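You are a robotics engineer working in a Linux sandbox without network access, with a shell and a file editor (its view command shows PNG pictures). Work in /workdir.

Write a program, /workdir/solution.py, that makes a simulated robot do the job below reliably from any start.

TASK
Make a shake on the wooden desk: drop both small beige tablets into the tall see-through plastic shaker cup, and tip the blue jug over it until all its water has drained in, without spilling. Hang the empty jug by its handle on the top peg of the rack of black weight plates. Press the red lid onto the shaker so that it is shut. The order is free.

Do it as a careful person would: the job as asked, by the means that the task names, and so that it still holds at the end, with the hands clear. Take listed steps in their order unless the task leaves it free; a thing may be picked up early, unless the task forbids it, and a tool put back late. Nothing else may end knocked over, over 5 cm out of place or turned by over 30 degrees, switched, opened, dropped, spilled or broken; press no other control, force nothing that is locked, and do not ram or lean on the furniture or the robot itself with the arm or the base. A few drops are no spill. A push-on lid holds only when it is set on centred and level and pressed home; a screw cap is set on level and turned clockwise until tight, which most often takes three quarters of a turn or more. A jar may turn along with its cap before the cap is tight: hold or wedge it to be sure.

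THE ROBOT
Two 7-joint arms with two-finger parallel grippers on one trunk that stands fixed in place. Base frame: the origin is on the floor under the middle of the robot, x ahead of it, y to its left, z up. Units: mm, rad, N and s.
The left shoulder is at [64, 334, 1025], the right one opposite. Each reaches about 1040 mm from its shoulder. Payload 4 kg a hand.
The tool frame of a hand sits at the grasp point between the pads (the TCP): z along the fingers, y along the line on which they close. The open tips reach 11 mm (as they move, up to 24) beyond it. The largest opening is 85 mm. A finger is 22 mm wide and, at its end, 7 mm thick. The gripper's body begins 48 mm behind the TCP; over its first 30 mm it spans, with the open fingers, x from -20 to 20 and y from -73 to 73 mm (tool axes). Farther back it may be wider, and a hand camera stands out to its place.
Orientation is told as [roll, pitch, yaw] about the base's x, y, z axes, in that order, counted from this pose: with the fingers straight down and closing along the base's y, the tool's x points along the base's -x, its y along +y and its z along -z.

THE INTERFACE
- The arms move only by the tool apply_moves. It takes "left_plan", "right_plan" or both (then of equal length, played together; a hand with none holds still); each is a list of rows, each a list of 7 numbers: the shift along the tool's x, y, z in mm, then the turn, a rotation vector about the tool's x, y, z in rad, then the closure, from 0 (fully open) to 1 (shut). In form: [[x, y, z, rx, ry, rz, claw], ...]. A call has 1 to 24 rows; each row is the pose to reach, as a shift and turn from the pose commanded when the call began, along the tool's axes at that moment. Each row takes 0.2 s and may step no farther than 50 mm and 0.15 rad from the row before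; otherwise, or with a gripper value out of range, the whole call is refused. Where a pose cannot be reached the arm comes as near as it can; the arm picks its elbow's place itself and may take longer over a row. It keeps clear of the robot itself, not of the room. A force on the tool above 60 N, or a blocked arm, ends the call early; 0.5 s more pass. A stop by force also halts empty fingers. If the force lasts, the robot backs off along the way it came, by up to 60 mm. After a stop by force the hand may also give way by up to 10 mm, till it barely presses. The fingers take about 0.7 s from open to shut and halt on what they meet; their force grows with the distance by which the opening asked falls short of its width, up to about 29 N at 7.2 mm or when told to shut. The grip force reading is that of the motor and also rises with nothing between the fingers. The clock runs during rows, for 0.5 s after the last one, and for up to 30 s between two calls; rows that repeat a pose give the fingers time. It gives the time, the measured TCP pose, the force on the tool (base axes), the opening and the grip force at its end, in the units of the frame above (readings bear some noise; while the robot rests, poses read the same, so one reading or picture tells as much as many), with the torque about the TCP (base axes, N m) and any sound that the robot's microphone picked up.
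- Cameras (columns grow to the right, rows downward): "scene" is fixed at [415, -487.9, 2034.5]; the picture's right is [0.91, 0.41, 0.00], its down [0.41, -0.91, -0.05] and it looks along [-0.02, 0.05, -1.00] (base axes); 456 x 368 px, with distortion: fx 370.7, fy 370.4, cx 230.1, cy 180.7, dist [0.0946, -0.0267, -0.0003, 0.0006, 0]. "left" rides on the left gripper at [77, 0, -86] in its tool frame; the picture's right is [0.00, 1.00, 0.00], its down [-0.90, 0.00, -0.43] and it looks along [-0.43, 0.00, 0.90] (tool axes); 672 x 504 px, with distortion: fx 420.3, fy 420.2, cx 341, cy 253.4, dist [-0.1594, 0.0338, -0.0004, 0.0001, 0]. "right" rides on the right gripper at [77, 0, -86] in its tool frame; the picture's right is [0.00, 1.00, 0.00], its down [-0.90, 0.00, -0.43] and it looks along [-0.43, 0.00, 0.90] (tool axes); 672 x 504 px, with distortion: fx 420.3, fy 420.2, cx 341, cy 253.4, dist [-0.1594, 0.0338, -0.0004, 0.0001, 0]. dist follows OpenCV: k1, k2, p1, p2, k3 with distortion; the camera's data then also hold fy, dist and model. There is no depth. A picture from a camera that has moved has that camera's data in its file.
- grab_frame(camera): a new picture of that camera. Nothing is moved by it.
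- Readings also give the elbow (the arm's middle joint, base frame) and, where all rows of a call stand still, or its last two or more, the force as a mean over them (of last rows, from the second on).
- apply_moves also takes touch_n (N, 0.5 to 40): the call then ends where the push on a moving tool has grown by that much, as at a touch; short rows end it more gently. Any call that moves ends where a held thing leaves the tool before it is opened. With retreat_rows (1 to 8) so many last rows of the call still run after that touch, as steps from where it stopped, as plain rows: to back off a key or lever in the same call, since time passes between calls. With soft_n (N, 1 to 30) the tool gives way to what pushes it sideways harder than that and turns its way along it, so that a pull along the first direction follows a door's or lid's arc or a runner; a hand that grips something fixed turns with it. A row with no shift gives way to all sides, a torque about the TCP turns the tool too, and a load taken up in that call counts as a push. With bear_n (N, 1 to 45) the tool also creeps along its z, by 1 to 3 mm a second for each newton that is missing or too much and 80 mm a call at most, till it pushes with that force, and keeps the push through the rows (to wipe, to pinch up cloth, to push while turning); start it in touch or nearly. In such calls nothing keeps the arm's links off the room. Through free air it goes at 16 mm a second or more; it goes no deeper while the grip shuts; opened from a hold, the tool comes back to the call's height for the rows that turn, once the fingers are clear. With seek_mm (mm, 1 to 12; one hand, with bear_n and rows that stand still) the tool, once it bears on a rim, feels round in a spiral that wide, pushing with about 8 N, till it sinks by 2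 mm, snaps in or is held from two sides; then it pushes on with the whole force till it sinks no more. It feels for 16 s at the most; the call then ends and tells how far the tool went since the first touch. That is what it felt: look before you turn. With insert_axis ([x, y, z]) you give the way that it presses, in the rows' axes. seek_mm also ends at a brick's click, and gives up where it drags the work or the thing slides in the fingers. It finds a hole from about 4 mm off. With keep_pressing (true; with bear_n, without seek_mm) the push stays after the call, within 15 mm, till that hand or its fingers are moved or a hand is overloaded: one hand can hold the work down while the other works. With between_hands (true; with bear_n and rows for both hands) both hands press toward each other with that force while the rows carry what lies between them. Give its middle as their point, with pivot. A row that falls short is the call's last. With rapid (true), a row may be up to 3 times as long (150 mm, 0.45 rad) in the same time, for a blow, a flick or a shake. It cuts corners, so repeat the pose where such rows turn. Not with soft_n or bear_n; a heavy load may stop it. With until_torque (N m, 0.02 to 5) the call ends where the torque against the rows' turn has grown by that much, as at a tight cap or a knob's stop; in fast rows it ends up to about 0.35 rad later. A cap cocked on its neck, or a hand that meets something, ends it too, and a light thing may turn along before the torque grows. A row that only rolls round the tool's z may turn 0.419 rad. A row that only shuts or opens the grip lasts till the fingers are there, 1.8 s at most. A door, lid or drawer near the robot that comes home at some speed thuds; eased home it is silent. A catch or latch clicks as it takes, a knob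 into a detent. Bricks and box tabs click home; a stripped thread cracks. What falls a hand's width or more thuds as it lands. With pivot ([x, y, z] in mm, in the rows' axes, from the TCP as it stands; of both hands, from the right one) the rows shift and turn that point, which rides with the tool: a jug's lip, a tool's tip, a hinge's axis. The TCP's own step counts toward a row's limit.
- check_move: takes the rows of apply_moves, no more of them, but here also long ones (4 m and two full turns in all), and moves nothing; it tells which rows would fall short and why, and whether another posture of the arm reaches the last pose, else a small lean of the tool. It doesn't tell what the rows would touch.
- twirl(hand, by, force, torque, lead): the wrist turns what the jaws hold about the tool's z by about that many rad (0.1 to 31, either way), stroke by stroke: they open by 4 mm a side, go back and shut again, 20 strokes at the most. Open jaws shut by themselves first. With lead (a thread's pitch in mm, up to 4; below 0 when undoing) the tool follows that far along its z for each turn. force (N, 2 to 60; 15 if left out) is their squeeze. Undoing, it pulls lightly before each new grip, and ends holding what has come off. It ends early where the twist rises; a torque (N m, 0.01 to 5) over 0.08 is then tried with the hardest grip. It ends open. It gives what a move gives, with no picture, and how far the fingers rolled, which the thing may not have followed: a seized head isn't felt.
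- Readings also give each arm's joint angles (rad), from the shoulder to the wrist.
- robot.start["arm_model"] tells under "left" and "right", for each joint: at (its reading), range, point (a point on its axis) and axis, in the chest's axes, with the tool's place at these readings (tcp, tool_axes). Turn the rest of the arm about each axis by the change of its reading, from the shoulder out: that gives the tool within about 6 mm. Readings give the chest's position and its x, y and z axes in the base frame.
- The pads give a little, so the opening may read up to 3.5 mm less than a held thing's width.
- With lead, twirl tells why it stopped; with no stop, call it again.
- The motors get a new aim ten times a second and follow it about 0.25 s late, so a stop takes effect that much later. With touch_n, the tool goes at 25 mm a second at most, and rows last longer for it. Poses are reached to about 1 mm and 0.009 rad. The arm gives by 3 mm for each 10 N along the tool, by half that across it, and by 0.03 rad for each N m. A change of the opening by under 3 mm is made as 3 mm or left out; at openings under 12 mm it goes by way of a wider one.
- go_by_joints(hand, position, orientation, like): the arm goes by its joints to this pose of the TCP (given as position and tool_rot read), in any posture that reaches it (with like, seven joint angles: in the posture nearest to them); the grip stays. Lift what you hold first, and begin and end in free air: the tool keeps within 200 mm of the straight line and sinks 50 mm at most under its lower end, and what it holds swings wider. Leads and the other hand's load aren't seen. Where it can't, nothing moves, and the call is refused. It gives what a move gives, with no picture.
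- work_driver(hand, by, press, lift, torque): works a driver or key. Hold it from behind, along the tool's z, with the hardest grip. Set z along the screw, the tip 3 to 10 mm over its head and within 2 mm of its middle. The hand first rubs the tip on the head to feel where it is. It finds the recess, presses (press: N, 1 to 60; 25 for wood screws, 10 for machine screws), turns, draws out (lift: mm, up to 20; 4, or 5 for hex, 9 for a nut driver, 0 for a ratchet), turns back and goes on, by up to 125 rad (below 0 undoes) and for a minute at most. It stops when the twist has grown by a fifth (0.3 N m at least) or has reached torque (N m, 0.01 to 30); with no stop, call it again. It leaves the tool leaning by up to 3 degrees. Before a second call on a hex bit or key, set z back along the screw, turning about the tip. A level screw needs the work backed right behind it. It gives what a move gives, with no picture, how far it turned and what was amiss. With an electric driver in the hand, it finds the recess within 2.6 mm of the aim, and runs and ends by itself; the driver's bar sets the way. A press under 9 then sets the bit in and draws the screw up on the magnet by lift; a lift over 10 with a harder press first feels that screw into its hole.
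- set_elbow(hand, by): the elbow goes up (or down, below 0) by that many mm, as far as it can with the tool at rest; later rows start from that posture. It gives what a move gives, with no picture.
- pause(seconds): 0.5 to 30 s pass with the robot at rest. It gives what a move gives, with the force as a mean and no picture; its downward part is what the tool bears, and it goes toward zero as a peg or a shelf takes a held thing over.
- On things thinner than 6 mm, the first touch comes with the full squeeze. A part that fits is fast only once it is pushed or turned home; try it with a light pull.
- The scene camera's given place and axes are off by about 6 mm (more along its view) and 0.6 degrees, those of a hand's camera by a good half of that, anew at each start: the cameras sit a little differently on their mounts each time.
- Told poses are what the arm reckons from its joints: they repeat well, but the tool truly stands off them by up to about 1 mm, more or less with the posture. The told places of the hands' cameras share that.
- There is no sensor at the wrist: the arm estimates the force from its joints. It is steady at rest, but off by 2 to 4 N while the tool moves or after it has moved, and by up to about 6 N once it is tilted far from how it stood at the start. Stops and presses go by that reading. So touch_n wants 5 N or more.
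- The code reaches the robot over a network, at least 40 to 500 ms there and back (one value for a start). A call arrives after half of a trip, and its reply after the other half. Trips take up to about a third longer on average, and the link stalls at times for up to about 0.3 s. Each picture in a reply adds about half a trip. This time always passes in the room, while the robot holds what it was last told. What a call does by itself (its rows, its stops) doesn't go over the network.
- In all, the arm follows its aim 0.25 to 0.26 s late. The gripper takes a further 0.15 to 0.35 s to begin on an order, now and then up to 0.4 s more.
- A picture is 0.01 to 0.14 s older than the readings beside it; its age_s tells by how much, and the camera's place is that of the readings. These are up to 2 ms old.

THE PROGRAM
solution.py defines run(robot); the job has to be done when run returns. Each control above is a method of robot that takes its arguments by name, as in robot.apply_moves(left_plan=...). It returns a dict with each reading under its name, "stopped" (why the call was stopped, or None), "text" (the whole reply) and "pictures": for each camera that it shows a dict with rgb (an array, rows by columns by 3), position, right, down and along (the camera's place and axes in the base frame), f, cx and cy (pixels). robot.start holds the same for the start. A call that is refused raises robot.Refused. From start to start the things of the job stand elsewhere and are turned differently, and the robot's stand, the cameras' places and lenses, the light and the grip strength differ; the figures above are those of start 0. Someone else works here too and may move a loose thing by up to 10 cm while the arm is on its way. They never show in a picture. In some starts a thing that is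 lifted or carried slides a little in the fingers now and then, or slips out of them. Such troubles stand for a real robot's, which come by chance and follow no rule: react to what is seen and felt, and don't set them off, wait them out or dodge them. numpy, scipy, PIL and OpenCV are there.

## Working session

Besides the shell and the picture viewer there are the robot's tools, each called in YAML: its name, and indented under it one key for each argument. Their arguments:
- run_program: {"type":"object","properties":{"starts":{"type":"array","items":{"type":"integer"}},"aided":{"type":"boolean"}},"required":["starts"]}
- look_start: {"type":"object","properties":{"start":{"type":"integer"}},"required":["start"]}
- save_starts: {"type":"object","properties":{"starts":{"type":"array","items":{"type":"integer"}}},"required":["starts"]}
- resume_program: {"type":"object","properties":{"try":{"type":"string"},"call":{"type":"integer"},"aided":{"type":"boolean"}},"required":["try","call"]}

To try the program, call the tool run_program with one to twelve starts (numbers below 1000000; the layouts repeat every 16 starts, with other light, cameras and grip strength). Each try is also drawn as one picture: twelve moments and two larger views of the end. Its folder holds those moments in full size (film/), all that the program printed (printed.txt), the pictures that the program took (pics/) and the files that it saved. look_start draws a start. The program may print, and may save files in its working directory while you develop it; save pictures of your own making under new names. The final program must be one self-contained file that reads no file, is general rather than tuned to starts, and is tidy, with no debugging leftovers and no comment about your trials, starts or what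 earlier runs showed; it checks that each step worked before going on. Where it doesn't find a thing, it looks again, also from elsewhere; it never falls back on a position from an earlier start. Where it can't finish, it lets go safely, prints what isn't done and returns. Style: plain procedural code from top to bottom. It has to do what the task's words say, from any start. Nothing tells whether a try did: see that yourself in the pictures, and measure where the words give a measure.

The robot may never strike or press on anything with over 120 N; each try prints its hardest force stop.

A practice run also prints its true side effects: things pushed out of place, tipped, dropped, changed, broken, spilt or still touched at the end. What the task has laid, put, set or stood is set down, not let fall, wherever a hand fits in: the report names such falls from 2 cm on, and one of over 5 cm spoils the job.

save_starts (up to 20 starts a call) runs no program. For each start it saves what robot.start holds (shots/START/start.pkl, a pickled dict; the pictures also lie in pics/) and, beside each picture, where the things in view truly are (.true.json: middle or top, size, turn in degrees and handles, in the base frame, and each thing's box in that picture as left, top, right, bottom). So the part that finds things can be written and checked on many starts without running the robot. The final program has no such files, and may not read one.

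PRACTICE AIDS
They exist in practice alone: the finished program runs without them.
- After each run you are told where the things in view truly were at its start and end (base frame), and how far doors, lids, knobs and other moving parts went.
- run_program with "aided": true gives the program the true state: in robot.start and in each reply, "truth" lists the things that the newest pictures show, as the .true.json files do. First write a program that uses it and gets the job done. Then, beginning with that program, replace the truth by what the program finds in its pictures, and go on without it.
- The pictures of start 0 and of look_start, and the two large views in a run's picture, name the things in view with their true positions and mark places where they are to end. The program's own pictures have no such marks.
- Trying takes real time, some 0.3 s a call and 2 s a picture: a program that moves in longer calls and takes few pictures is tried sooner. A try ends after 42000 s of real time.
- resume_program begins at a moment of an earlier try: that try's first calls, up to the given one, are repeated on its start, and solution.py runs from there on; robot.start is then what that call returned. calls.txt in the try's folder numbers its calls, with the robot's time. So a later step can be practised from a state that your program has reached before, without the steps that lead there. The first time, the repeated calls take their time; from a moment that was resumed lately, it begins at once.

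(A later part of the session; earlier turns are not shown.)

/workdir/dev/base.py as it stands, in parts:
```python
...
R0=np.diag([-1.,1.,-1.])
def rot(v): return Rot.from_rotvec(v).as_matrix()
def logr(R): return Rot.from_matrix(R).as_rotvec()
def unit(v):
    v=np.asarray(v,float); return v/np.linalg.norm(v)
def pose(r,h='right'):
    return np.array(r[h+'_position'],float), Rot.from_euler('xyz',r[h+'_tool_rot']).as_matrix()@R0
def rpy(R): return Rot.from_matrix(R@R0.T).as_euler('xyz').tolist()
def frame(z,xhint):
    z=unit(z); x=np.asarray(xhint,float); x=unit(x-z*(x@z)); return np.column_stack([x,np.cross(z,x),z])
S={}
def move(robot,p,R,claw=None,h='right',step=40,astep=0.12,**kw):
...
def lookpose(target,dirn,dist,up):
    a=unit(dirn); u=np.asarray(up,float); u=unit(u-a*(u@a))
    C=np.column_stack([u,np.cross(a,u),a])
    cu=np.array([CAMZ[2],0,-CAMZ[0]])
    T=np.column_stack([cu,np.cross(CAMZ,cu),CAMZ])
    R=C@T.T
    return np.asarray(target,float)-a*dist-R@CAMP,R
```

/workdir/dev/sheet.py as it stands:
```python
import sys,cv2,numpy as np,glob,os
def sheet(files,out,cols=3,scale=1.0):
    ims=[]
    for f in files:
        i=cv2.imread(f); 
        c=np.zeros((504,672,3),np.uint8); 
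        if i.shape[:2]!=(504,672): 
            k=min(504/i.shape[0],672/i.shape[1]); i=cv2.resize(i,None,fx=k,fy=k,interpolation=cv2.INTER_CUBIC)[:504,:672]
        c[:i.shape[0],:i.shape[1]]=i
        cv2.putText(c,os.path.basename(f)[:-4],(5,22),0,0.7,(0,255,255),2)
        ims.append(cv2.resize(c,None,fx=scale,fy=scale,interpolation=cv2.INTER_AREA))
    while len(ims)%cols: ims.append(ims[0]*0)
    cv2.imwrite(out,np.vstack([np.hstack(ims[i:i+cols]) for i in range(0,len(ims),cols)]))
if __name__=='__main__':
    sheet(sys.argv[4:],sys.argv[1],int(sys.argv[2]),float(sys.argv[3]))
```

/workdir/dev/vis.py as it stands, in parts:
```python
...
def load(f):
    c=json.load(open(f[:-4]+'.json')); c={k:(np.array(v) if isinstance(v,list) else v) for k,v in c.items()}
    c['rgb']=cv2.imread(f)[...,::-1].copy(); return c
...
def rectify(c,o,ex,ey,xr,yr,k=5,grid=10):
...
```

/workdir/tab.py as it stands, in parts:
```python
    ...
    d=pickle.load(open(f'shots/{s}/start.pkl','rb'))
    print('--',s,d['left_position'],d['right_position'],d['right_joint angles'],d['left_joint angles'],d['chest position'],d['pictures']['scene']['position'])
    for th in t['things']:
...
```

View /tmp/a.png

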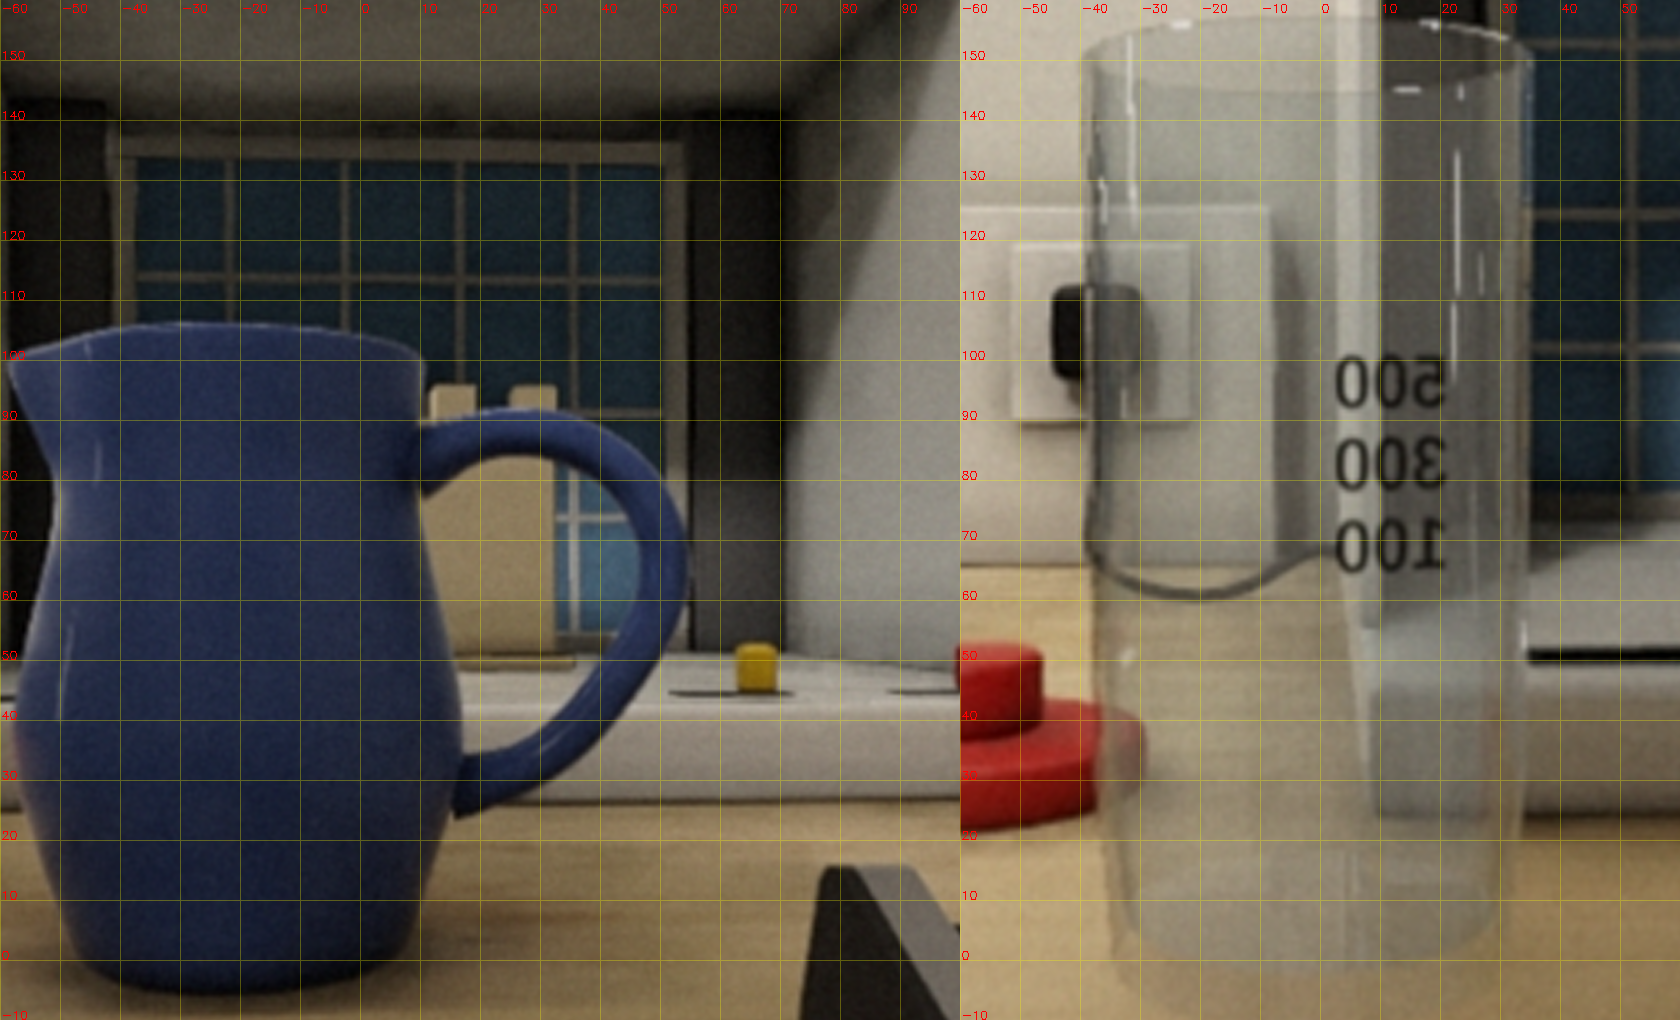

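```bash
cd /workdir/dev; cat > k0.py <<'E'
import pickle,numpy as np
from base import *
np.set_printoptions(precision=3,suppress=True,linewidth=160)
for s in (0,1,5,12):
    d=pickle.load(open(f'../shots/{s}/start.pkl','rb'))
    for h in('left','right'):
        m=d['arm_model'][h]; P=np.array(m['point']);A=np.array(m['axis']);A/=np.linalg.norm(A,axis=1)[:,None]
        R=np.eye(3);t=np.zeros(3);Ps=[];As=[]
        for j in range(7):
            Ps.append(R@P[j]+t);As.append(R@A[j])
            Rj=rot(A[j]*(-m['at'][j])); t=R@(P[j]-Rj@P[j])+t; R=R@Rj
        print(s,h);print(np.hstack([Ps,As]));print(R@m['tcp']+t);print(R@np.array(m['tool_axes']).T)
        if s: break
E
python3 k0.py
```

```text
0 left
[[  60.     330.    -128.4      0.       0.      -1.   ]
 [  60.005  335.376    0.       0.       1.       0.   ]
 [  60.003  341.758  210.342    0.      -0.       1.   ]
 [  60.052  335.359  420.802    0.       1.      -0.   ]
 [  60.067  329.049  629.183    0.       0.       1.   ]
 [  60.082  328.848  735.105    0.       1.       0.   ]
 [  60.05   328.66   902.505   -0.      -0.       1.   ]]
[  59.997  328.687 1044.605]
[[-1. -0. -0.]
 [ 0. -1. -0.]
 [-0. -0.  1.]]
0 right
[[  60.    -330.    -128.4      0.       0.       1.   ]
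 [  60.006 -335.408    0.       0.       1.       0.   ]
 [  59.955 -341.715  210.349   -0.       0.      -1.   ]
 [  59.919 -335.372  420.763    0.       1.       0.   ]
 [  59.875 -329.048  629.234   -0.       0.      -1.   ]
 [  59.924 -328.837  735.181    0.       1.       0.   ]
 [  59.926 -328.69   902.682    0.       0.      -1.   ]]
[  59.916 -328.671 1044.682]
[[-1. -0. -0.]
 [-0. -1. -0.]
 [-0.  0.  1.]]
1 left
[[  60.     330.    -128.4      0.       0.      -1.   ]
 [  60.026  335.381    0.       0.       1.       0.   ]
 [  60.001  341.773  210.401   -0.       0.       1.   ]
 [  59.976  335.393  420.793   -0.       1.      -0.   ]
 [  59.953  329.004  629.172   -0.      -0.       1.   ]
 [  60.     328.845  735.078    0.       1.       0.   ]
 [  59.957  328.667  902.485   -0.      -0.       1.   ]]
[  59.919  328.663 1044.591]
[[-1.  0. -0.]
 [-0. -1. -0.]
 [-0. -0.  1.]]
5 left
[[  60.     330.    -128.4      0.       0.      -1.   ]
 [  60.008  335.382    0.      -0.       1.       0.   ]
 [  59.991  341.742  210.397    0.      -0.       1.   ]
 [  60.028  335.411  420.741   -0.       1.       0.   ]
 [  59.966  328.967  629.149    0.      -0.       1.   ]
 [  59.993  328.842  735.054   -0.       1.       0.   ]
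 [  59.958  328.58   902.554   -0.      -0.       1.   ]]
[  59.994  328.483 1044.554]
[[-1. -0. -0.]
 [ 0. -1. -0.]
 [-0. -0.  1.]]
12 left
[[  60.     330.    -128.4      0.       0.      -1.   ]
 [  60.017  335.438    0.      -0.       1.       0.   ]
 [  60.022  341.751  210.391   -0.       0.       1.   ]
 [  59.961  335.358  420.733   -0.       1.       0.   ]
 [  59.894  328.973  629.152   -0.      -0.       1.   ]
 [  59.952  328.747  735.107   -0.       1.       0.   ]
 [  59.913  328.66   902.507   -0.      -0.       1.   ]]
[  59.898  328.621 1044.607]
[[-1.  0. -0.]
 [-0. -1. -0.]
 [-0. -0.  1.]]
```

```bash
cd /workdir/dev; cat > kin.py <<'E'
ARM={}
def learn_arms(start):
    chest=np.array(start['chest position'],float)
    for hand in ('left','right'):
        m=start['arm_model'][hand]
        R,t,points,signs=np.eye(3),np.zeros(3),[],[]
        for at,point,axis in zip(m['at'],np.array(m['point']),np.array(m['axis'])):
            points.append(R@point+t); signs.append(np.sign((R@axis).sum()))
            back=rot(-at*unit(axis)); t=R@(point-back@point)+t; R=R@back
        tcp=R@m['tcp']+t
        ARM[hand]=dict(shoulder=chest+[points[0][0],points[0][1],points[1][2]],sign=np.array(signs),
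            a=points[2][1]-points[0][1],b=points[5][1]-points[2][1],upper=points[3][2]-points[1][2],
            fore=points[5][2]-points[3][2],hand=tcp[2]-points[5][2],tool=np.round(R@np.array(m['tool_axes']).T),
            low=np.array(m['range'])[:,0],high=np.array(m['range'])[:,1])
def spin(angle,axis):
    c,s=np.cos(angle),np.sin(angle); i,j=(axis+1)%3,(axis+2)%3
    R=np.zeros(np.shape(angle)+(3,3)); R[...,axis,axis]=1
    R[...,i,i]=R[...,j,j]=c; R[...,i,j]=-s; R[...,j,i]=s
    return R
def forward(hand,q):
    arm=ARM[hand]; th=q*arm['sign']; F=[spin(th[...,0],2)]
    for j in range(1,7): F.append(F[-1]@spin(th[...,j],1 if j%2 else 2))
    s=arm['shoulder']+0*F[0][...,0]
    elbow=s+F[1]@[0,arm['a'],arm['upper']]
    wrist=elbow+F[3]@[0,arm['b'],arm['fore']]
    tcp=wrist+F[6][...,2]*arm['hand']
    axes=np.stack([F[j][...,1 if j%2 else 2]*arm['sign'][j] for j in range(7)],-2)
    return tcp,F[6]@arm['tool'],np.stack([s,s,elbow,elbow,wrist,wrist,wrist],-2),axes
def wrap(a): return (a+np.pi)%(2*np.pi)-np.pi
def postures(hand,p,R,n=24):
    arm=ARM[hand]; a,b,L1,L2=arm['a'],arm['b'],arm['upper'],arm['fore']
    t3,side,flip=[g.ravel() for g in np.meshgrid(np.linspace(-2.9,2.9,n),[1,-1],[1,-1])]
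    W=(p-R[...,2]*arm['hand']-arm['shoulder'])[...,None,:]
    A,B=2*L1*L2,2*a*L2*np.sin(t3)
    with np.errstate(invalid='ignore'):
        t4=np.arctan2(B,A)+np.arccos(((W**2).sum(-1)-a*a-b*b-L1*L1-L2*L2-2*a*b*np.cos(t3))/np.hypot(A,B))
        vx,vy,vz=L2*np.sin(t4)*np.cos(t3)-b*np.sin(t3),a+L2*np.sin(t4)*np.sin(t3)+b*np.cos(t3),L1+L2*np.cos(t4)
        u=side*np.sqrt(W[...,0]**2+W[...,1]**2-vy**2)
    t1=np.arctan2(W[...,1],W[...,0])-np.arctan2(vy,u); t2=np.arctan2(u,W[...,2])-np.arctan2(vx,vz)
    t3=t3+0*t1
    M=np.swapaxes(spin(t1,2)@spin(t2,1)@spin(t3,2)@spin(t4,1),-1,-2)@(R@arm['tool'].T)[...,None,:,:]
    t6=flip*np.arccos(np.clip(M[...,2,2],-1,1))
    t5=np.arctan2(flip*M[...,1,2],flip*M[...,0,2]); t7=np.arctan2(flip*M[...,2,1],-flip*M[...,2,0])
    q=wrap(np.stack([t1,t2,t3,t4,t5,t6,t7],-1)*arm['sign'])
    return q,((q>arm['low']+0.05)&(q<arm['high']-0.05)).all(-1)
def jac(hand,q):
    tcp,Rt,pts,axes=forward(hand,q)
    return tcp,Rt,np.swapaxes(np.concatenate([np.cross(axes,tcp[...,None,:]-pts)/300,axes],-1),-1,-2)
def follow(hand,q,p,R,steps=2):
    for _ in range(steps):
        tcp,Rt,J=jac(hand,q)
        e=np.concatenate([(p-tcp)/300,0.5*np.cross(Rt,R,axis=-2).sum(-1)],-1)
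        Jt=np.swapaxes(J,-1,-2)
        q=q+(Jt@np.linalg.solve(J@Jt+1e-4*np.eye(6),e[...,None]))[...,0]
    return q
E
cat > k1.py <<'E'
from base import *
exec(open('kin.py').read())
np.set_printoptions(precision=3,suppress=True,linewidth=160)
d=pickle.load(open(f'../shots/8/start.pkl','rb'));learn_arms(d);print(ARM)
for h in ARM:
    q=np.array(d[h+'_joint angles']);t,R,pts,ax=forward(h,q);print(t,d[h+'_position'],pts[2],d[h+'_elbow'],logr(R@pose(d,h)[1].T))
    Q,ok=postures(h,t,R);print(ok.sum(),np.abs(forward(h,Q[ok])[0]-t).max(),np.abs(forward(h,Q[ok])[1]-R).max())
seq=[([400,-500,1150],R0,[-0.201, 0.155, 0.328, 1.36, -0.049, 1.634, -2.62])]
q=np.array(d['right_joint angles'])
def sim(q,p,R):
    p0,Ra=forward('right',q)[:2]
    for f in np.linspace(0,1,40):
        q=follow('right',q,p0+f*(p-p0),rot(f*logr(R@Ra.T))@Ra)
    return q
L=[d['right_joint angles'],[-0.201, 0.155, 0.328, 1.36, -0.049, 1.634, -2.62],None,[0.545, 0.496, 1.705, 1.386, -0.504, 1.792, -2.087],[0.429, 0.26, 1.218, 1.379, -0.246, 1.67, -0.817],[0.396, 0.86, 0.169, 1.857, 1.114, 1.276, -2.67],[0.428, 1.307, 0.178, 1.684, 1.175, 1.527, -2.934],[0.485, 1.669, 0.344, 1.424, 1.094, 1.689, -2.936],[1.073, 1.85, 0.642, 2.093, 0.562, 0.915, -2.971],[1.129, 1.408, 1.059, 2.468, 0.681, 0.393, -2.625],[1.278, 1.258, 1.14, 2.03, 0.691, 1.164, -2.288]]
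for a,b in zip(L,L[1:]):
    if a and b:
        p,R=forward('right',np.array(b))[:2]; print(np.array(b),sim(np.array(a),p,R))
E
python3 k1.py
```

```text
{'left': {'shoulder': array([  60.2,  329.9, 1024.8]), 'sign': array([-1.,  1.,  1.,  1.,  1.,  1.,  1.]), 'a': np.float64(11.697740229396572), 'b': np.float64(-12.84162105343114), 'upper': np.float64(420.706467891569), 'fore': np.float64(314.3113167120207), 'hand': np.float64(309.5000092844348), 'tool': array([[-1., -0., -0.],
       [ 0., -1.,  0.],
       [-0.,  0.,  1.]]), 'low': array([-3.054, -2.199, -3.054,  0.035, -3.054, -2.042, -3.054]), 'high': array([3.054, 2.199, 3.054, 2.531, 3.054, 2.042, 3.054])}, 'right': {'shoulder': array([  60.2, -330.1, 1024.8]), 'sign': array([ 1.,  1., -1.,  1., -1.,  1., -1.]), 'a': np.float64(-11.738674423893656), 'b': np.float64(12.962228949774783), 'upper': np.float64(420.76275634002974), 'fore': np.float64(314.3204372329073), 'hand': np.float64(309.49998476824044), 'tool': array([[-1., -0., -0.],
       [ 0., -1.,  0.],
       [-0.,  0.,  1.]]), 'low': array([-3.054, -2.199, -3.054,  0.035, -3.054, -2.042, -3.054]), 'high': array([3.054, 2.199, 3.054, 2.531, 3.054, 2.042, 3.054])}}
[ 372.378  -55.651 1201.527] [371.9, -55.9, 1202.3] [ 205.301  181.51  1390.938] [200.0, 177.9, 1391.0] [ 0.001  0.002 -0.   ]
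18 3.410605131648481e-13 7.345774650450304e-16
[ 348.324 -416.92  1202.256] [348.4, -417.4, 1202.4] [  50.565 -341.192 1445.47 ] [51.9, -334.8, 1445.1] [-0.     0.001  0.003]
28 2.8421709430404007e-13 8.439429710627167e-16
[-0.201  0.155  0.328  1.36  -0.049  1.634 -2.62 ] [-0.203  0.155  0.326  1.36  -0.049  1.634 -2.62 ]
[ 0.429  0.26   1.218  1.379 -0.246  1.67  -0.817] [ 0.437  0.265  1.233  1.379 -0.252  1.672 -0.81 ]
[ 0.396  0.86   0.169  1.857  1.114  1.276 -2.67 ] [ 0.998  1.3    1.271  1.88   0.081  0.712 -1.74 ]
[ 0.428  1.307  0.178  1.684  1.175  1.527 -2.934] [ 0.491  1.318  0.271  1.687  1.119  1.451 -2.9  ]
[ 0.485  1.669  0.344  1.424  1.094  1.689 -2.936] [ 0.447  1.658  0.289  1.423  1.138  1.736 -2.959]
[ 1.073  1.85   0.642  2.093  0.562  0.915 -2.971] [ 0.597  1.647  0.219  2.082  0.995  1.406 -3.503]
[ 1.129  1.408  1.059  2.468  0.681  0.393 -2.625] [ 1.068  1.323  0.953  2.466  0.887  0.49  -2.862]
[ 1.278  1.258  1.14   2.03   0.691  1.164 -2.288] [ 1.279  1.26   1.142  2.03   0.689  1.162 -2.286]
```

```bash
cd /workdir/dev; cat > e2.py <<'E'
def run(robot):
    np.set_printoptions(precision=3,suppress=True,linewidth=160)
    S['r']=robot.start; learn_arms(robot.start)
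    def goq(h,q):
        p,R=forward(h,q)[:2]; t0=S['r']['time_s']; q0=np.array(S['r'][h+'_joint angles'])
        try:
            S['r']=r=robot.go_by_joints(hand=h,position=p.tolist(),orientation=rpy(R),like=q.tolist())
        except robot.Refused as e:
            print('refused',e,q); return
        print('goq',h,q,'got',np.array(r[h+'_joint angles'])-q,'dt',r['time_s']-t0,'maxdq',np.abs(q-q0).max(),r['stopped'],pose(r,h)[0]-p, r['text'].split('\n')[0])
    def gop(h,p,R,bias=None):
        Q,ok=postures(h,np.array(p,float),R,60);Q=Q[ok]
        q0=np.array(S['r'][h+'_joint angles']) if bias is None else np.array(bias)
        el=forward(h,Q)[2][:,2]
        goq(h,Q[np.argmin(np.abs(Q-q0).sum(1)-el[:,2]/100)])
    gop('right',[400,-300,1150],frame([0,0,-1],[1,0,0]),[0,0,0,1.3,0,1.7,0])
    q=np.array(S['r']['right_joint angles'])
    goq('right',q+[0,0,0,0,0,0,.05])
    goq('right',q+[0.3,0,0.3,0,0,0,0])
    goq('right',q+[0,0.2,0,0,0,0,0])
    gop('right',[520,-200,1050],frame([0,0,-1],[1,0,0]))
    p,R=lookpose([520,-200,1150],[0,-1,0],330,[0,0,1])
    gop('left',p+[0,0,80],R,[0,0.5,0,1.3,0,1,0])
    gop('left',p,R)
    robot.grab_frame(camera='left');robot.grab_frame(camera='scene')
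    move(robot,[520,-200,1050],frame([0,0,-1],[0,1,0]))
    robot.grab_frame(camera='left');robot.grab_frame(camera='right')
    for c in (0.3,0.65,1.0):
        r=move(robot,[520,-200,1050],frame([0,0,-1],[0,1,0]),claw=c);print(r['right_opening'])
        robot.grab_frame(camera='left');robot.grab_frame(camera='right')
    move(robot,[520,-200,1050],frame([0,0,-1],[0,1,0]),claw=0)
    peg=np.array([534,435,1120.]); ax=unit([1,1,0]); sd=unit([-1,1,0])
    p,R=lookpose(peg,ax*1-sd*0.0+[0,0,-0.8],330,[0,0,1])
    gop('left',[400,100,1250],frame([0.3,0,-1],[1,0,0]))
    gop('left',p,R);robot.grab_frame(camera='left')
    p,R=lookpose(peg-ax*30,sd*0.3+[0,0,-1],200,sd)
    gop('left',p,R);robot.grab_frame(camera='left')
    p,R=lookpose(peg-ax*50,sd*1+[0,0,-0.3]+ax*.3,250,[0,0,1])
    gop('left',p,R);robot.grab_frame(camera='left')
E
cat base.py kin.py e2.py > ../solution.py
```

```text
(no output)
```

run_program:
  starts: [12]

```text
start 12: the program crashed; ended at 48 s after 25 calls; force stops 0; side effects: none; picture: runs/004_start12/film.png
truly, at the start (base frame, mm): whey tablet middle [736.0, -137.0, 788.0], turned 120.0 degrees; shaker top [693.0, -212.0, 788.0], turned 141.0 degrees; whey tablet middle [1005.0, 150.0, 788.0], turned 129.0 degrees; milk jug middle [860.0, -44.0, 830.0], turned 129.0 degrees; shaker cup middle [693.0, -212.0, 855.0], turned 141.0 degrees; plate tree top peg top [534.0, 435.0, 1132.0], turned -45.0 degrees; weight plate middle [564.0, 464.0, 1117.0], turned -45.0 degrees; weight plate middle [582.0, 483.0, 1117.0], turned -45.0 degrees
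truly, at the end (base frame, mm): whey tablet middle [736.0, -137.0, 788.0], turned 120.0 degrees; shaker top [693.0, -212.0, 788.0], turned 141.0 degrees; whey tablet middle [1005.0, 150.0, 788.0], turned 129.0 degrees; milk jug middle [860.0, -44.0, 830.0], turned 129.0 degrees; shaker cup middle [693.0, -212.0, 855.0], turned 141.0 degrees; plate tree top peg top [534.0, 435.0, 1132.0], turned -45.0 degrees; weight plate middle [564.0, 464.0, 1117.0], turned -45.0 degrees; weight plate middle [582.0, 483.0, 1117.0], turned -45.0 degrees; pound coin middle [591.0, -323.0, 785.0], turned 115.0 degrees; fifty pence coin middle [625.0, -308.0, 785.0], turned 45.0 degrees; coin dish middle [615.0, -332.0, 787.0], turned 45.0 degrees; ten pence coin middle [607.0, -357.0, 785.0], turned -175.0 degrees; two pence coin middle [640.0, -340.0, 785.0], turned -105.0 degrees; brush glass middle [474.0, -446.0, 822.0], turned 45.0 degrees; weight plate middle [557.0, 458.0, 897.0], turned -45.0 degrees; expired card middle [650.0, -470.0, 780.0], turned -140.0 degrees
truly, parts that move: primer can button slides from 0 (shut) to 4 (open) mm: -0 at the start, -0 to -0 on the way, -0 at the end
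oq right [ 0.304  0.409  0.049  1.325 -0.02   1.408 -0.256] got [-0.023  0.003 -0.032 -0.004  0.011  0.002 -0.011] dt 1.799999999999999 maxdq 0.21226705908719712 None [ 0.3  0.2 -0.2] time_s: 15.7
refused it found no way there; nothing moved [ 0.033  0.766 -0.049  1.804  1.286 -1.878 -0.6  ]
refused it found no way there; nothing moved [-0.032  0.947 -0.147  1.801 -1.748  1.85   2.734]
move [ 520 -200 1050] err [-0.1 -0.8  0.2] [ 0.    -0.003  0.005] None [0.075, 0.429, -0.312, 1.319, 0.131, 1.41, 1.194] [0.6, -0.7, 2.4] [] 21.3
move [ 520 -200 1050] err [ 0.2  0.5 -0.1] [ 0.    -0.003  0.002] None [0.077, 0.431, -0.312, 1.318, 0.131, 1.41, 1.189] [0.6, -1.1, 1.8] [] 24.0
59.3
move [ 520 -200 1050] err [-0.3  0.1 -0.4] [-0.003  0.005 -0.007] None [0.082, 0.436, -0.309, 1.311, 0.133, 1.421, 1.18] [0.7, -0.7, 1.4] [] 27.0
30.0
move [ 520 -200 1050] err [-0.5  0.   0.9] [0.005 0.002 0.002] None [0.073, 0.431, -0.314, 1.314, 0.126, 1.415, 1.194] [1.8, -1.5, 1.3] [] 29.6
0.0
move [ 520 -200 1050] err [ 0.7  0.1 -0.5] [-0.005 -0.005 -0.   ] None [0.082, 0.431, -0.311, 1.318, 0.136, 1.41, 1.185] [1.2, -1.2, 0.7] [] 32.4
goq left [ 0.615  0.109 -0.147  1.128  0.217  1.688 -0.711] got [ 0.069 -0.006  0.082  0.008 -0.011 -0.007  0.013] dt 10.200000000000003 maxdq 3.1841329291320704 None [ 0.2 -0.3 -0.4] time_s: 42.6
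goq left [ 0.742 -0.005 -0.344  2.049  1.224  1.723 -2.106] got [ 0.152 -0.002  0.147  0.004 -0.001  0.005 -0.002] dt 5.100000000000001 maxdq 1.4077409368757432 None [ 0.025 -0.575 -0.061] time_s: 47.7
Traceback (most recent call last):
  File "solution.py", line 128, in run
    gop('left',p,R);robot.grab_frame(camera='left')
    ~~~^^^^^^^^^^^^
  File "solution.py", line 106, in gop
    goq(h,Q[np.argmin(np.abs(Q-q0).sum(1)-el[:,2]/100)])
            ~~~~~~~~~^^^^^^^^^^^^^^^^^^^^^^^^^^^^^^^^^
ValueError: attempt to get argmin of an empty sequence
```

```bash
cd /workdir; head -8 runs/004_start12/printed.txt; python3 dev/sheet.py /tmp/a.png 3 0.8 $(ls runs/004_start12/pics/*.png | grep -v 000_ | grep -v left | head -5) $(ls runs/004_start12/pics/*left.png | tail -1)
```

```text
goq right [ 0.04   0.067 -0.049  1.457  0.003  1.618 -0.088] got [ 0.096 -0.002  0.107 -0.    -0.008  0.002  0.008] dt 8.8 maxdq 2.757482486249278 None [0.1 0.1 0.2] time_s: 8.8
goq right [ 0.136  0.065  0.058  1.457 -0.005  1.62  -0.03 ] got [-0.002  0.    -0.002  0.002  0.     0.    -0.001] dt 1.3999999999999986 maxdq 0.05 None [-0.466  0.207 -0.394] time_s: 10.2
goq right [ 0.436  0.065  0.358  1.457 -0.005  1.62  -0.08 ] got [-0.096  0.003 -0.105 -0.007  0.007  0.007 -0.004] dt 1.8000000000000007 maxdq 0.302 None [-0.515 -0.045  0.148] time_s: 12.0
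goq right [ 0.136  0.265  0.058  1.457 -0.005  1.62  -0.08 ] got [-0.002  0.     0.001  0.    -0.002  0.     0.007] dt 1.9000000000000004 maxdq 0.20400000000000001 None [ 0.037 -0.055 -0.248] time_s: 13.9
goq right [ 0.304  0.409  0.049  1.325 -0.02   1.408 -0.256] got [-0.023  0.003 -0.032 -0.004  0.011  0.002 -0.011] dt 1.799999999999999 maxdq 0.21226705908719712 None [ 0.3  0.2 -0.2] time_s: 15.7
refused it found no way there; nothing moved [ 0.033  0.766 -0.049  1.804  1.286 -1.878 -0.6  ]
refused it found no way there; nothing moved [-0.032  0.947 -0.147  1.801 -1.748  1.85   2.734]
move [ 520 -200 1050] err [-0.1 -0.8  0.2] [ 0.    -0.003  0.005] None [0.075, 0.429, -0.312, 1.319, 0.131, 1.41, 1.194] [0.6, -0.7, 2.4] [] 21.3
```

View /tmp/a.png

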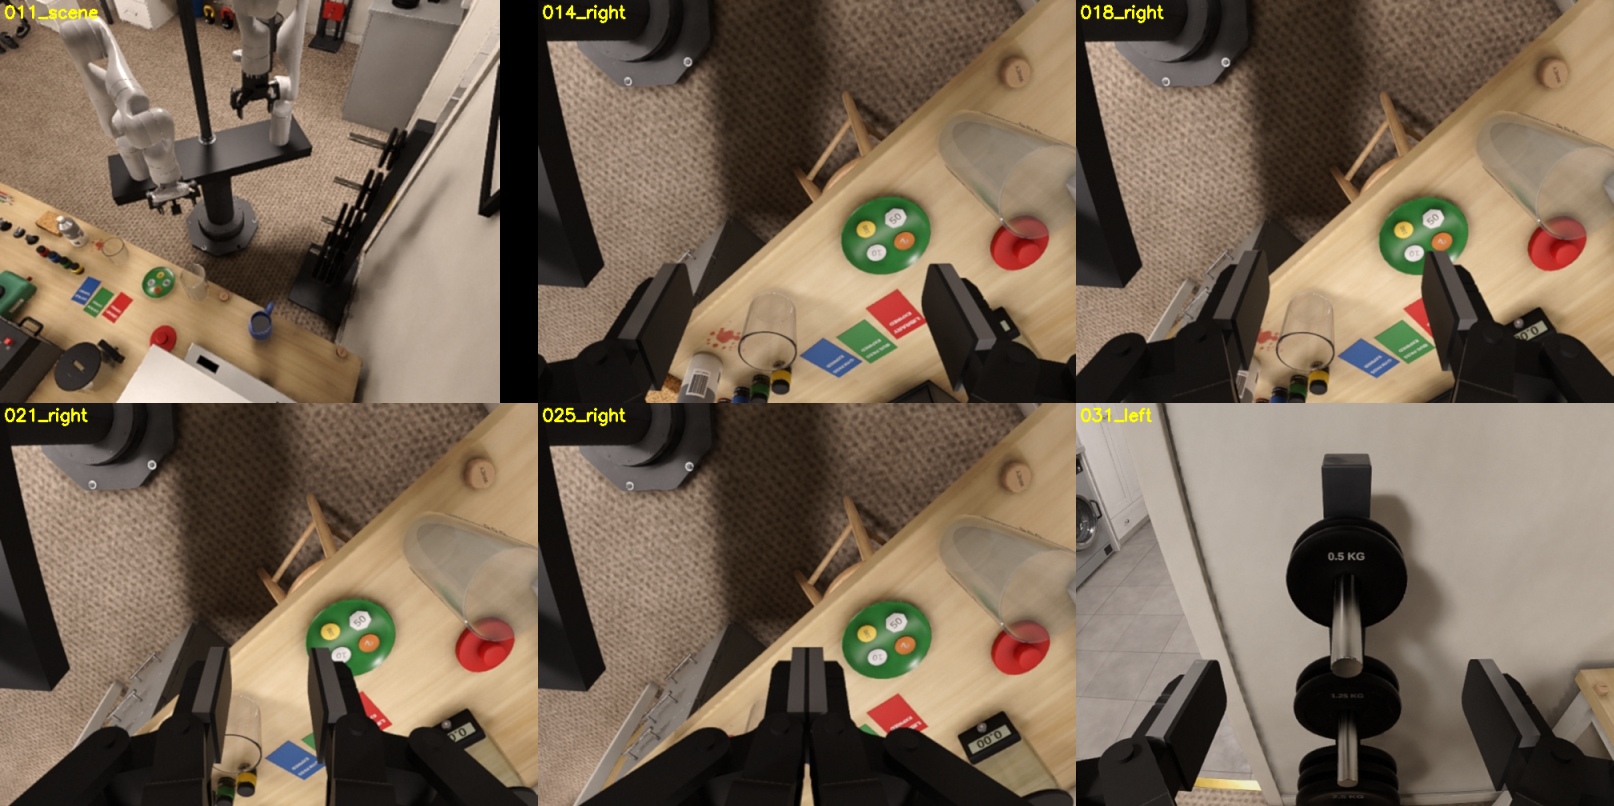

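```bash
cd /workdir/dev; cat > util.py <<'E'
np.set_printoptions(precision=3,suppress=True,linewidth=160)
def goq(robot,h,q):
    q0=np.array(S['r'][h+'_joint angles']); n=int(np.abs(q-q0).max()/1.2)+1
    for i in range(n):
        qq=q0+(q-q0)*(i+1)/n
        p,R=forward(h,qq)[:2]; t0=S['r']['time_s']
        try:
            S['r']=r=robot.go_by_joints(hand=h,position=p.tolist(),orientation=rpy(R),like=qq.tolist())
        except robot.Refused as e:
            print('refused',e,qq); continue
        print('goq',h,qq,'got',np.array(r[h+'_joint angles'])-qq,'dt',round(r['time_s']-t0,1),r['stopped'],pose(r,h)[0]-p)
def gop(robot,h,p,R,bias=None):
    Q,ok=postures(h,np.array(p,float),R,60);Q=Q[ok]
    if not len(Q): print('no posture',p);return
    q0=np.array(S['r'][h+'_joint angles']) if bias is None else np.array(bias)
    el=forward(h,Q)[2][:,2]
    goq(robot,h,Q[np.argmin(np.abs(Q-q0).sum(1)-el[:,2]/100)])
E
cat > e3.py <<'E'
def run(robot):
    S['r']=robot.start; learn_arms(robot.start)
    gop(robot,'left',[400,200,1250],frame([0,0,-1],[0,1,0]))
    gop(robot,'right',[400,-300,1150],frame([0,0,-1],[1,0,0]),[0,0,0,1.3,0,1.7,0])
    R=frame([0.6,0.8,0],[0,0,1])
    gop(robot,'right',[520,50,1000],R)
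    p,Rl=lookpose(np.array([520,50,1000])-R[:,2]*110,[0,-.3,-1],340,[0,1,0])
    move(robot,p,Rl,h='left')
    robot.grab_frame(camera='left');robot.grab_frame(camera='scene')
    move(robot,[520,50,1000],R,claw=0.65);robot.grab_frame(camera='left')
    move(robot,[520,50,1000],R@rot([0,0,np.pi/2]),claw=0.3)
    robot.grab_frame(camera='left')
    print(S['r']['right_position'],S['r']['right_tool_rot'])
E
cat base.py kin.py util.py e3.py > ../solution.py
```

```text
(no output)
```

run_program:
  starts: [12]
  aided: true

```text
start 12: the program ran to its end; ended at 51 s after 17 calls; force stops 0; side effects: none; picture: runs/005_start12/film.png
truly, at the start (base frame, mm): whey tablet middle [736.0, -137.0, 788.0], turned 120.0 degrees; shaker top [693.0, -212.0, 788.0], turned 141.0 degrees; whey tablet middle [1005.0, 150.0, 788.0], turned 129.0 degrees; milk jug middle [860.0, -44.0, 830.0], turned 129.0 degrees; shaker cup middle [693.0, -212.0, 855.0], turned 141.0 degrees; plate tree top peg top [534.0, 435.0, 1132.0], turned -45.0 degrees; weight plate middle [564.0, 464.0, 1117.0], turned -45.0 degrees; weight plate middle [582.0, 483.0, 1117.0], turned -45.0 degrees
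truly, at the end (base frame, mm): whey tablet middle [736.0, -137.0, 788.0], turned 120.0 degrees; shaker top [693.0, -212.0, 788.0], turned 141.0 degrees; whey tablet middle [1005.0, 150.0, 788.0], turned 129.0 degrees; milk jug middle [860.0, -44.0, 830.0], turned 129.0 degrees; shaker cup middle [693.0, -212.0, 855.0], turned 141.0 degrees; plate tree top peg top [534.0, 435.0, 1132.0], turned -45.0 degrees; weight plate middle [564.0, 464.0, 1117.0], turned -45.0 degrees; weight plate middle [557.0, 458.0, 897.0], turned -45.0 degrees; fifty pence coin middle [625.0, -308.0, 785.0], turned 45.0 degrees; weight plate middle [582.0, 483.0, 1117.0], turned -45.0 degrees; pound coin middle [591.0, -323.0, 785.0], turned 115.0 degrees; weight plate middle [580.0, 481.0, 897.0], turned -45.0 degrees; coin dish middle [615.0, -332.0, 787.0], turned 45.0 degrees
truly, parts that move: primer can button slides from 0 (shut) to 4 (open) mm: -0 at the start, -0 to -0 on the way, -0 at the end; coin counter zero button slides from 0 (shut) to 2 (open) mm: -0 at the start, -0 to -0 on the way, -0 at the end
goq left [ 0.501  0.181 -0.1    1.116  0.02   1.846  1.369] got [ 0.033  0.001  0.048 -0.001 -0.011  0.001  0.013] dt 4.1 None [ 0.138  0.288 -0.304]
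goq left [ 0.442  0.18  -0.083  1.078  0.016  1.885  0.266] got [ 0.026  0.     0.029  0.001 -0.    -0.     0.006] dt 4.2 None [ 0.176 -0.206 -0.446]
goq left [ 0.384  0.179 -0.066  1.039  0.013  1.925 -0.838] got [ 0.007 -0.004  0.008  0.003 -0.003 -0.005  0.002] dt 4.3 None [-0.213 -0.184 -0.051]
goq left [ 0.326  0.178 -0.049  1.     0.009  1.964 -1.942] got [ 0.048 -0.002  0.066 -0.    -0.012  0.001  0.017] dt 4.2 None [0.2 0.2 0.5]
goq right [ 0.421 -0.007  0.076  1.419  0.004  1.729  1.75 ] got [ 0.094  0.002  0.097 -0.002  0.001  0.006  0.002] dt 3.7 None [ 0.078 -0.371 -0.098]
goq right [0.23  0.03  0.013 1.438 0.004 1.674 0.831] got [ 0.205 -0.004  0.214  0.004 -0.006  0.002  0.009] dt 3.7 None [0.017 0.335 0.301]
goq right [ 0.04   0.067 -0.049  1.457  0.003  1.618 -0.088] got [ 0.128 -0.001  0.14   0.002 -0.008  0.003  0.008] dt 3.7 None [-0.3  0.4 -0.2]
goq right [ 0.273  0.314  0.077  1.75   0.156  0.551 -0.064] got [-0.025  0.002 -0.032 -0.001  0.02   0.006 -0.02 ] dt 4.1 None [-0.381 -0.642 -0.364]
goq right [ 0.378  0.563  0.063  2.042  0.317 -0.519 -0.047] got [ 0.004  0.001  0.007 -0.002  0.009  0.002 -0.012] dt 4.2 None [ 0.248  0.035 -0.627]
solution.py:108: UserWarning: Gimbal lock detected. Setting third angle to zero since it is not possible to uniquely determine all angles.
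  goq(robot,h,Q[np.argmin(np.abs(Q-q0).sum(1)-el[:,2]/100)])
goq right [ 0.482  0.811  0.049  2.333  0.479 -1.589 -0.031] got [-0.016 -0.001 -0.025  0.001 -0.004  0.009  0.014] dt 4.2 None [-0.3  0.   0.1]
move [ 454.   -3. 1229.] err [-26.4  97.3   8.4] [-0.076 -0.004  0.003] None [0.7, 0.4, 0.183, 0.733, -0.003, 2.051, -2.103] [0.6, -1.5, -0.4] [] 42.4
move [ 520   50 1000] err [ 0.  -0.1  0.1] [-0.    -0.    -0.002] None [0.466, 0.81, 0.024, 2.334, 0.476, -1.58, -0.016] [-0.3, 1.0, 0.9] [] 45.7
move [ 520   50 1000] err [ 0.4  0.4 -0.5] [0.005 0.003 0.003] None [0.106, 0.89, -0.459, 2.316, 0.496, -1.408, -1.264] [-0.3, 0.6, -0.5] [] 50.0
[520.4, 50.4, 999.5] [-1.573, -0.005, 2.501]
```

```bash
cd /workdir; ls runs/005_start12/pics runs/005_start12/film; python3 dev/sheet.py /tmp/a.png 2 1 $(ls runs/005_start12/pics/*.png | grep -v 000_ )
```

```text
runs/005_start12/film:
00_0s.png
01_8s.png
02_8s.png
03_17s.png
04_24s.png
05_32s.png
06_32s.png
07_40s.png
08_43s.png
09_50s.png
10_50s.png
11_51s.png

runs/005_start12/pics:
000_left.json
000_left.png
000_right.json
000_right.png
000_scene.json
000_scene.png
017_left.json
017_left.png
018_scene.json
018_scene.png
020_left.json
020_left.png
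023_left.json
023_left.png
```

View /tmp/a.png

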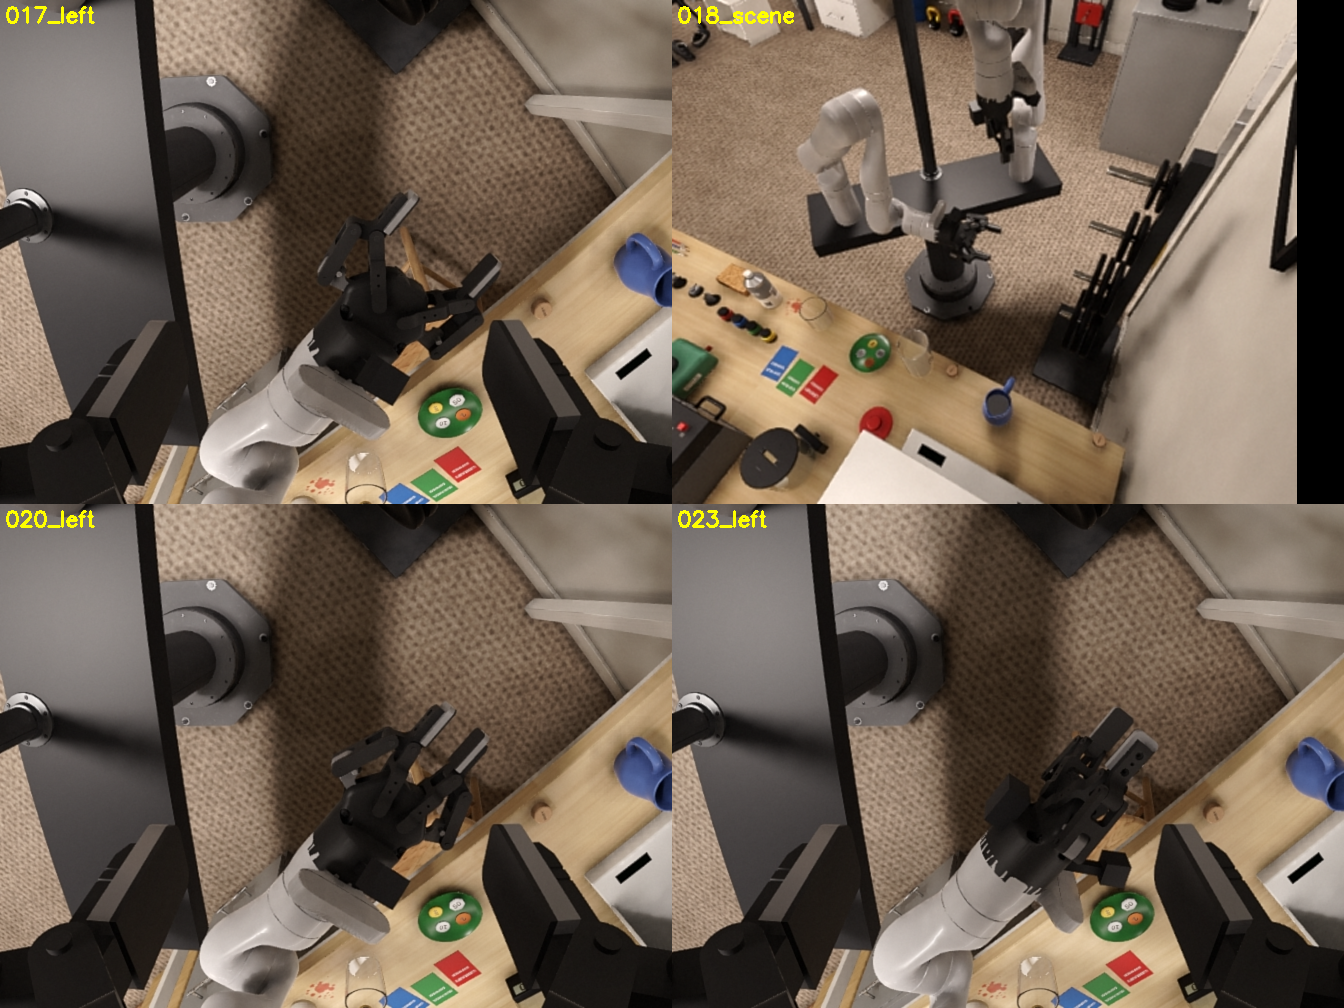

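View /workdir/runs/005_start12/film.png

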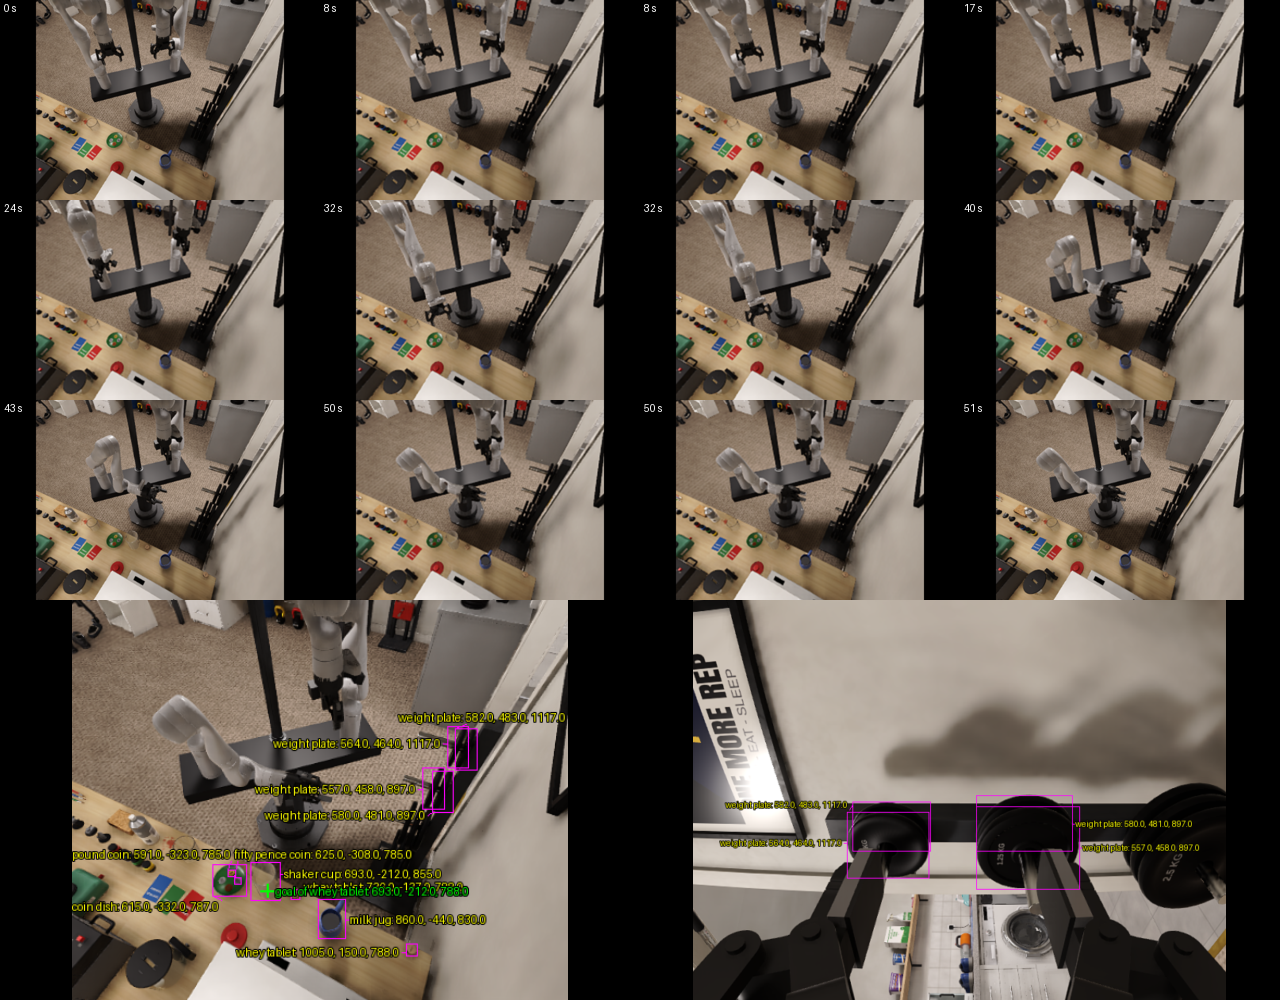

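```bash
cd /workdir/dev; cat > m2.py <<'E'
from vis import *
from base import *
D='../runs/005_start12/pics/'
R=frame([0.6,0.8,0],[0,0,1]);o=[520,50,1000]
A=rectify(load(D+'017_left.png'),o,R[:,1],R[:,2],(-110,110),(-340,40),k=2.7,grid=20)
B=rectify(load(D+'020_left.png'),o,R[:,1],R[:,2],(-110,110),(-340,40),k=2.7,grid=20)
R2=R@rot([0,0,np.pi/2])
C=rectify(load(D+'023_left.png'),o,R2[:,0],R2[:,2],(-110,120),(-340,40),k=2.7,grid=20)
im=np.hstack([A,B,C]); im=(255*(im/255.)**0.6).astype(np.uint8)
cv2.imwrite('/tmp/a.png',im)
print(R.T@(load(D+'017_left.png')['position']-o))
E
python3 m2.py
```

```text
[ 328.4  -141.68   36.24]
```

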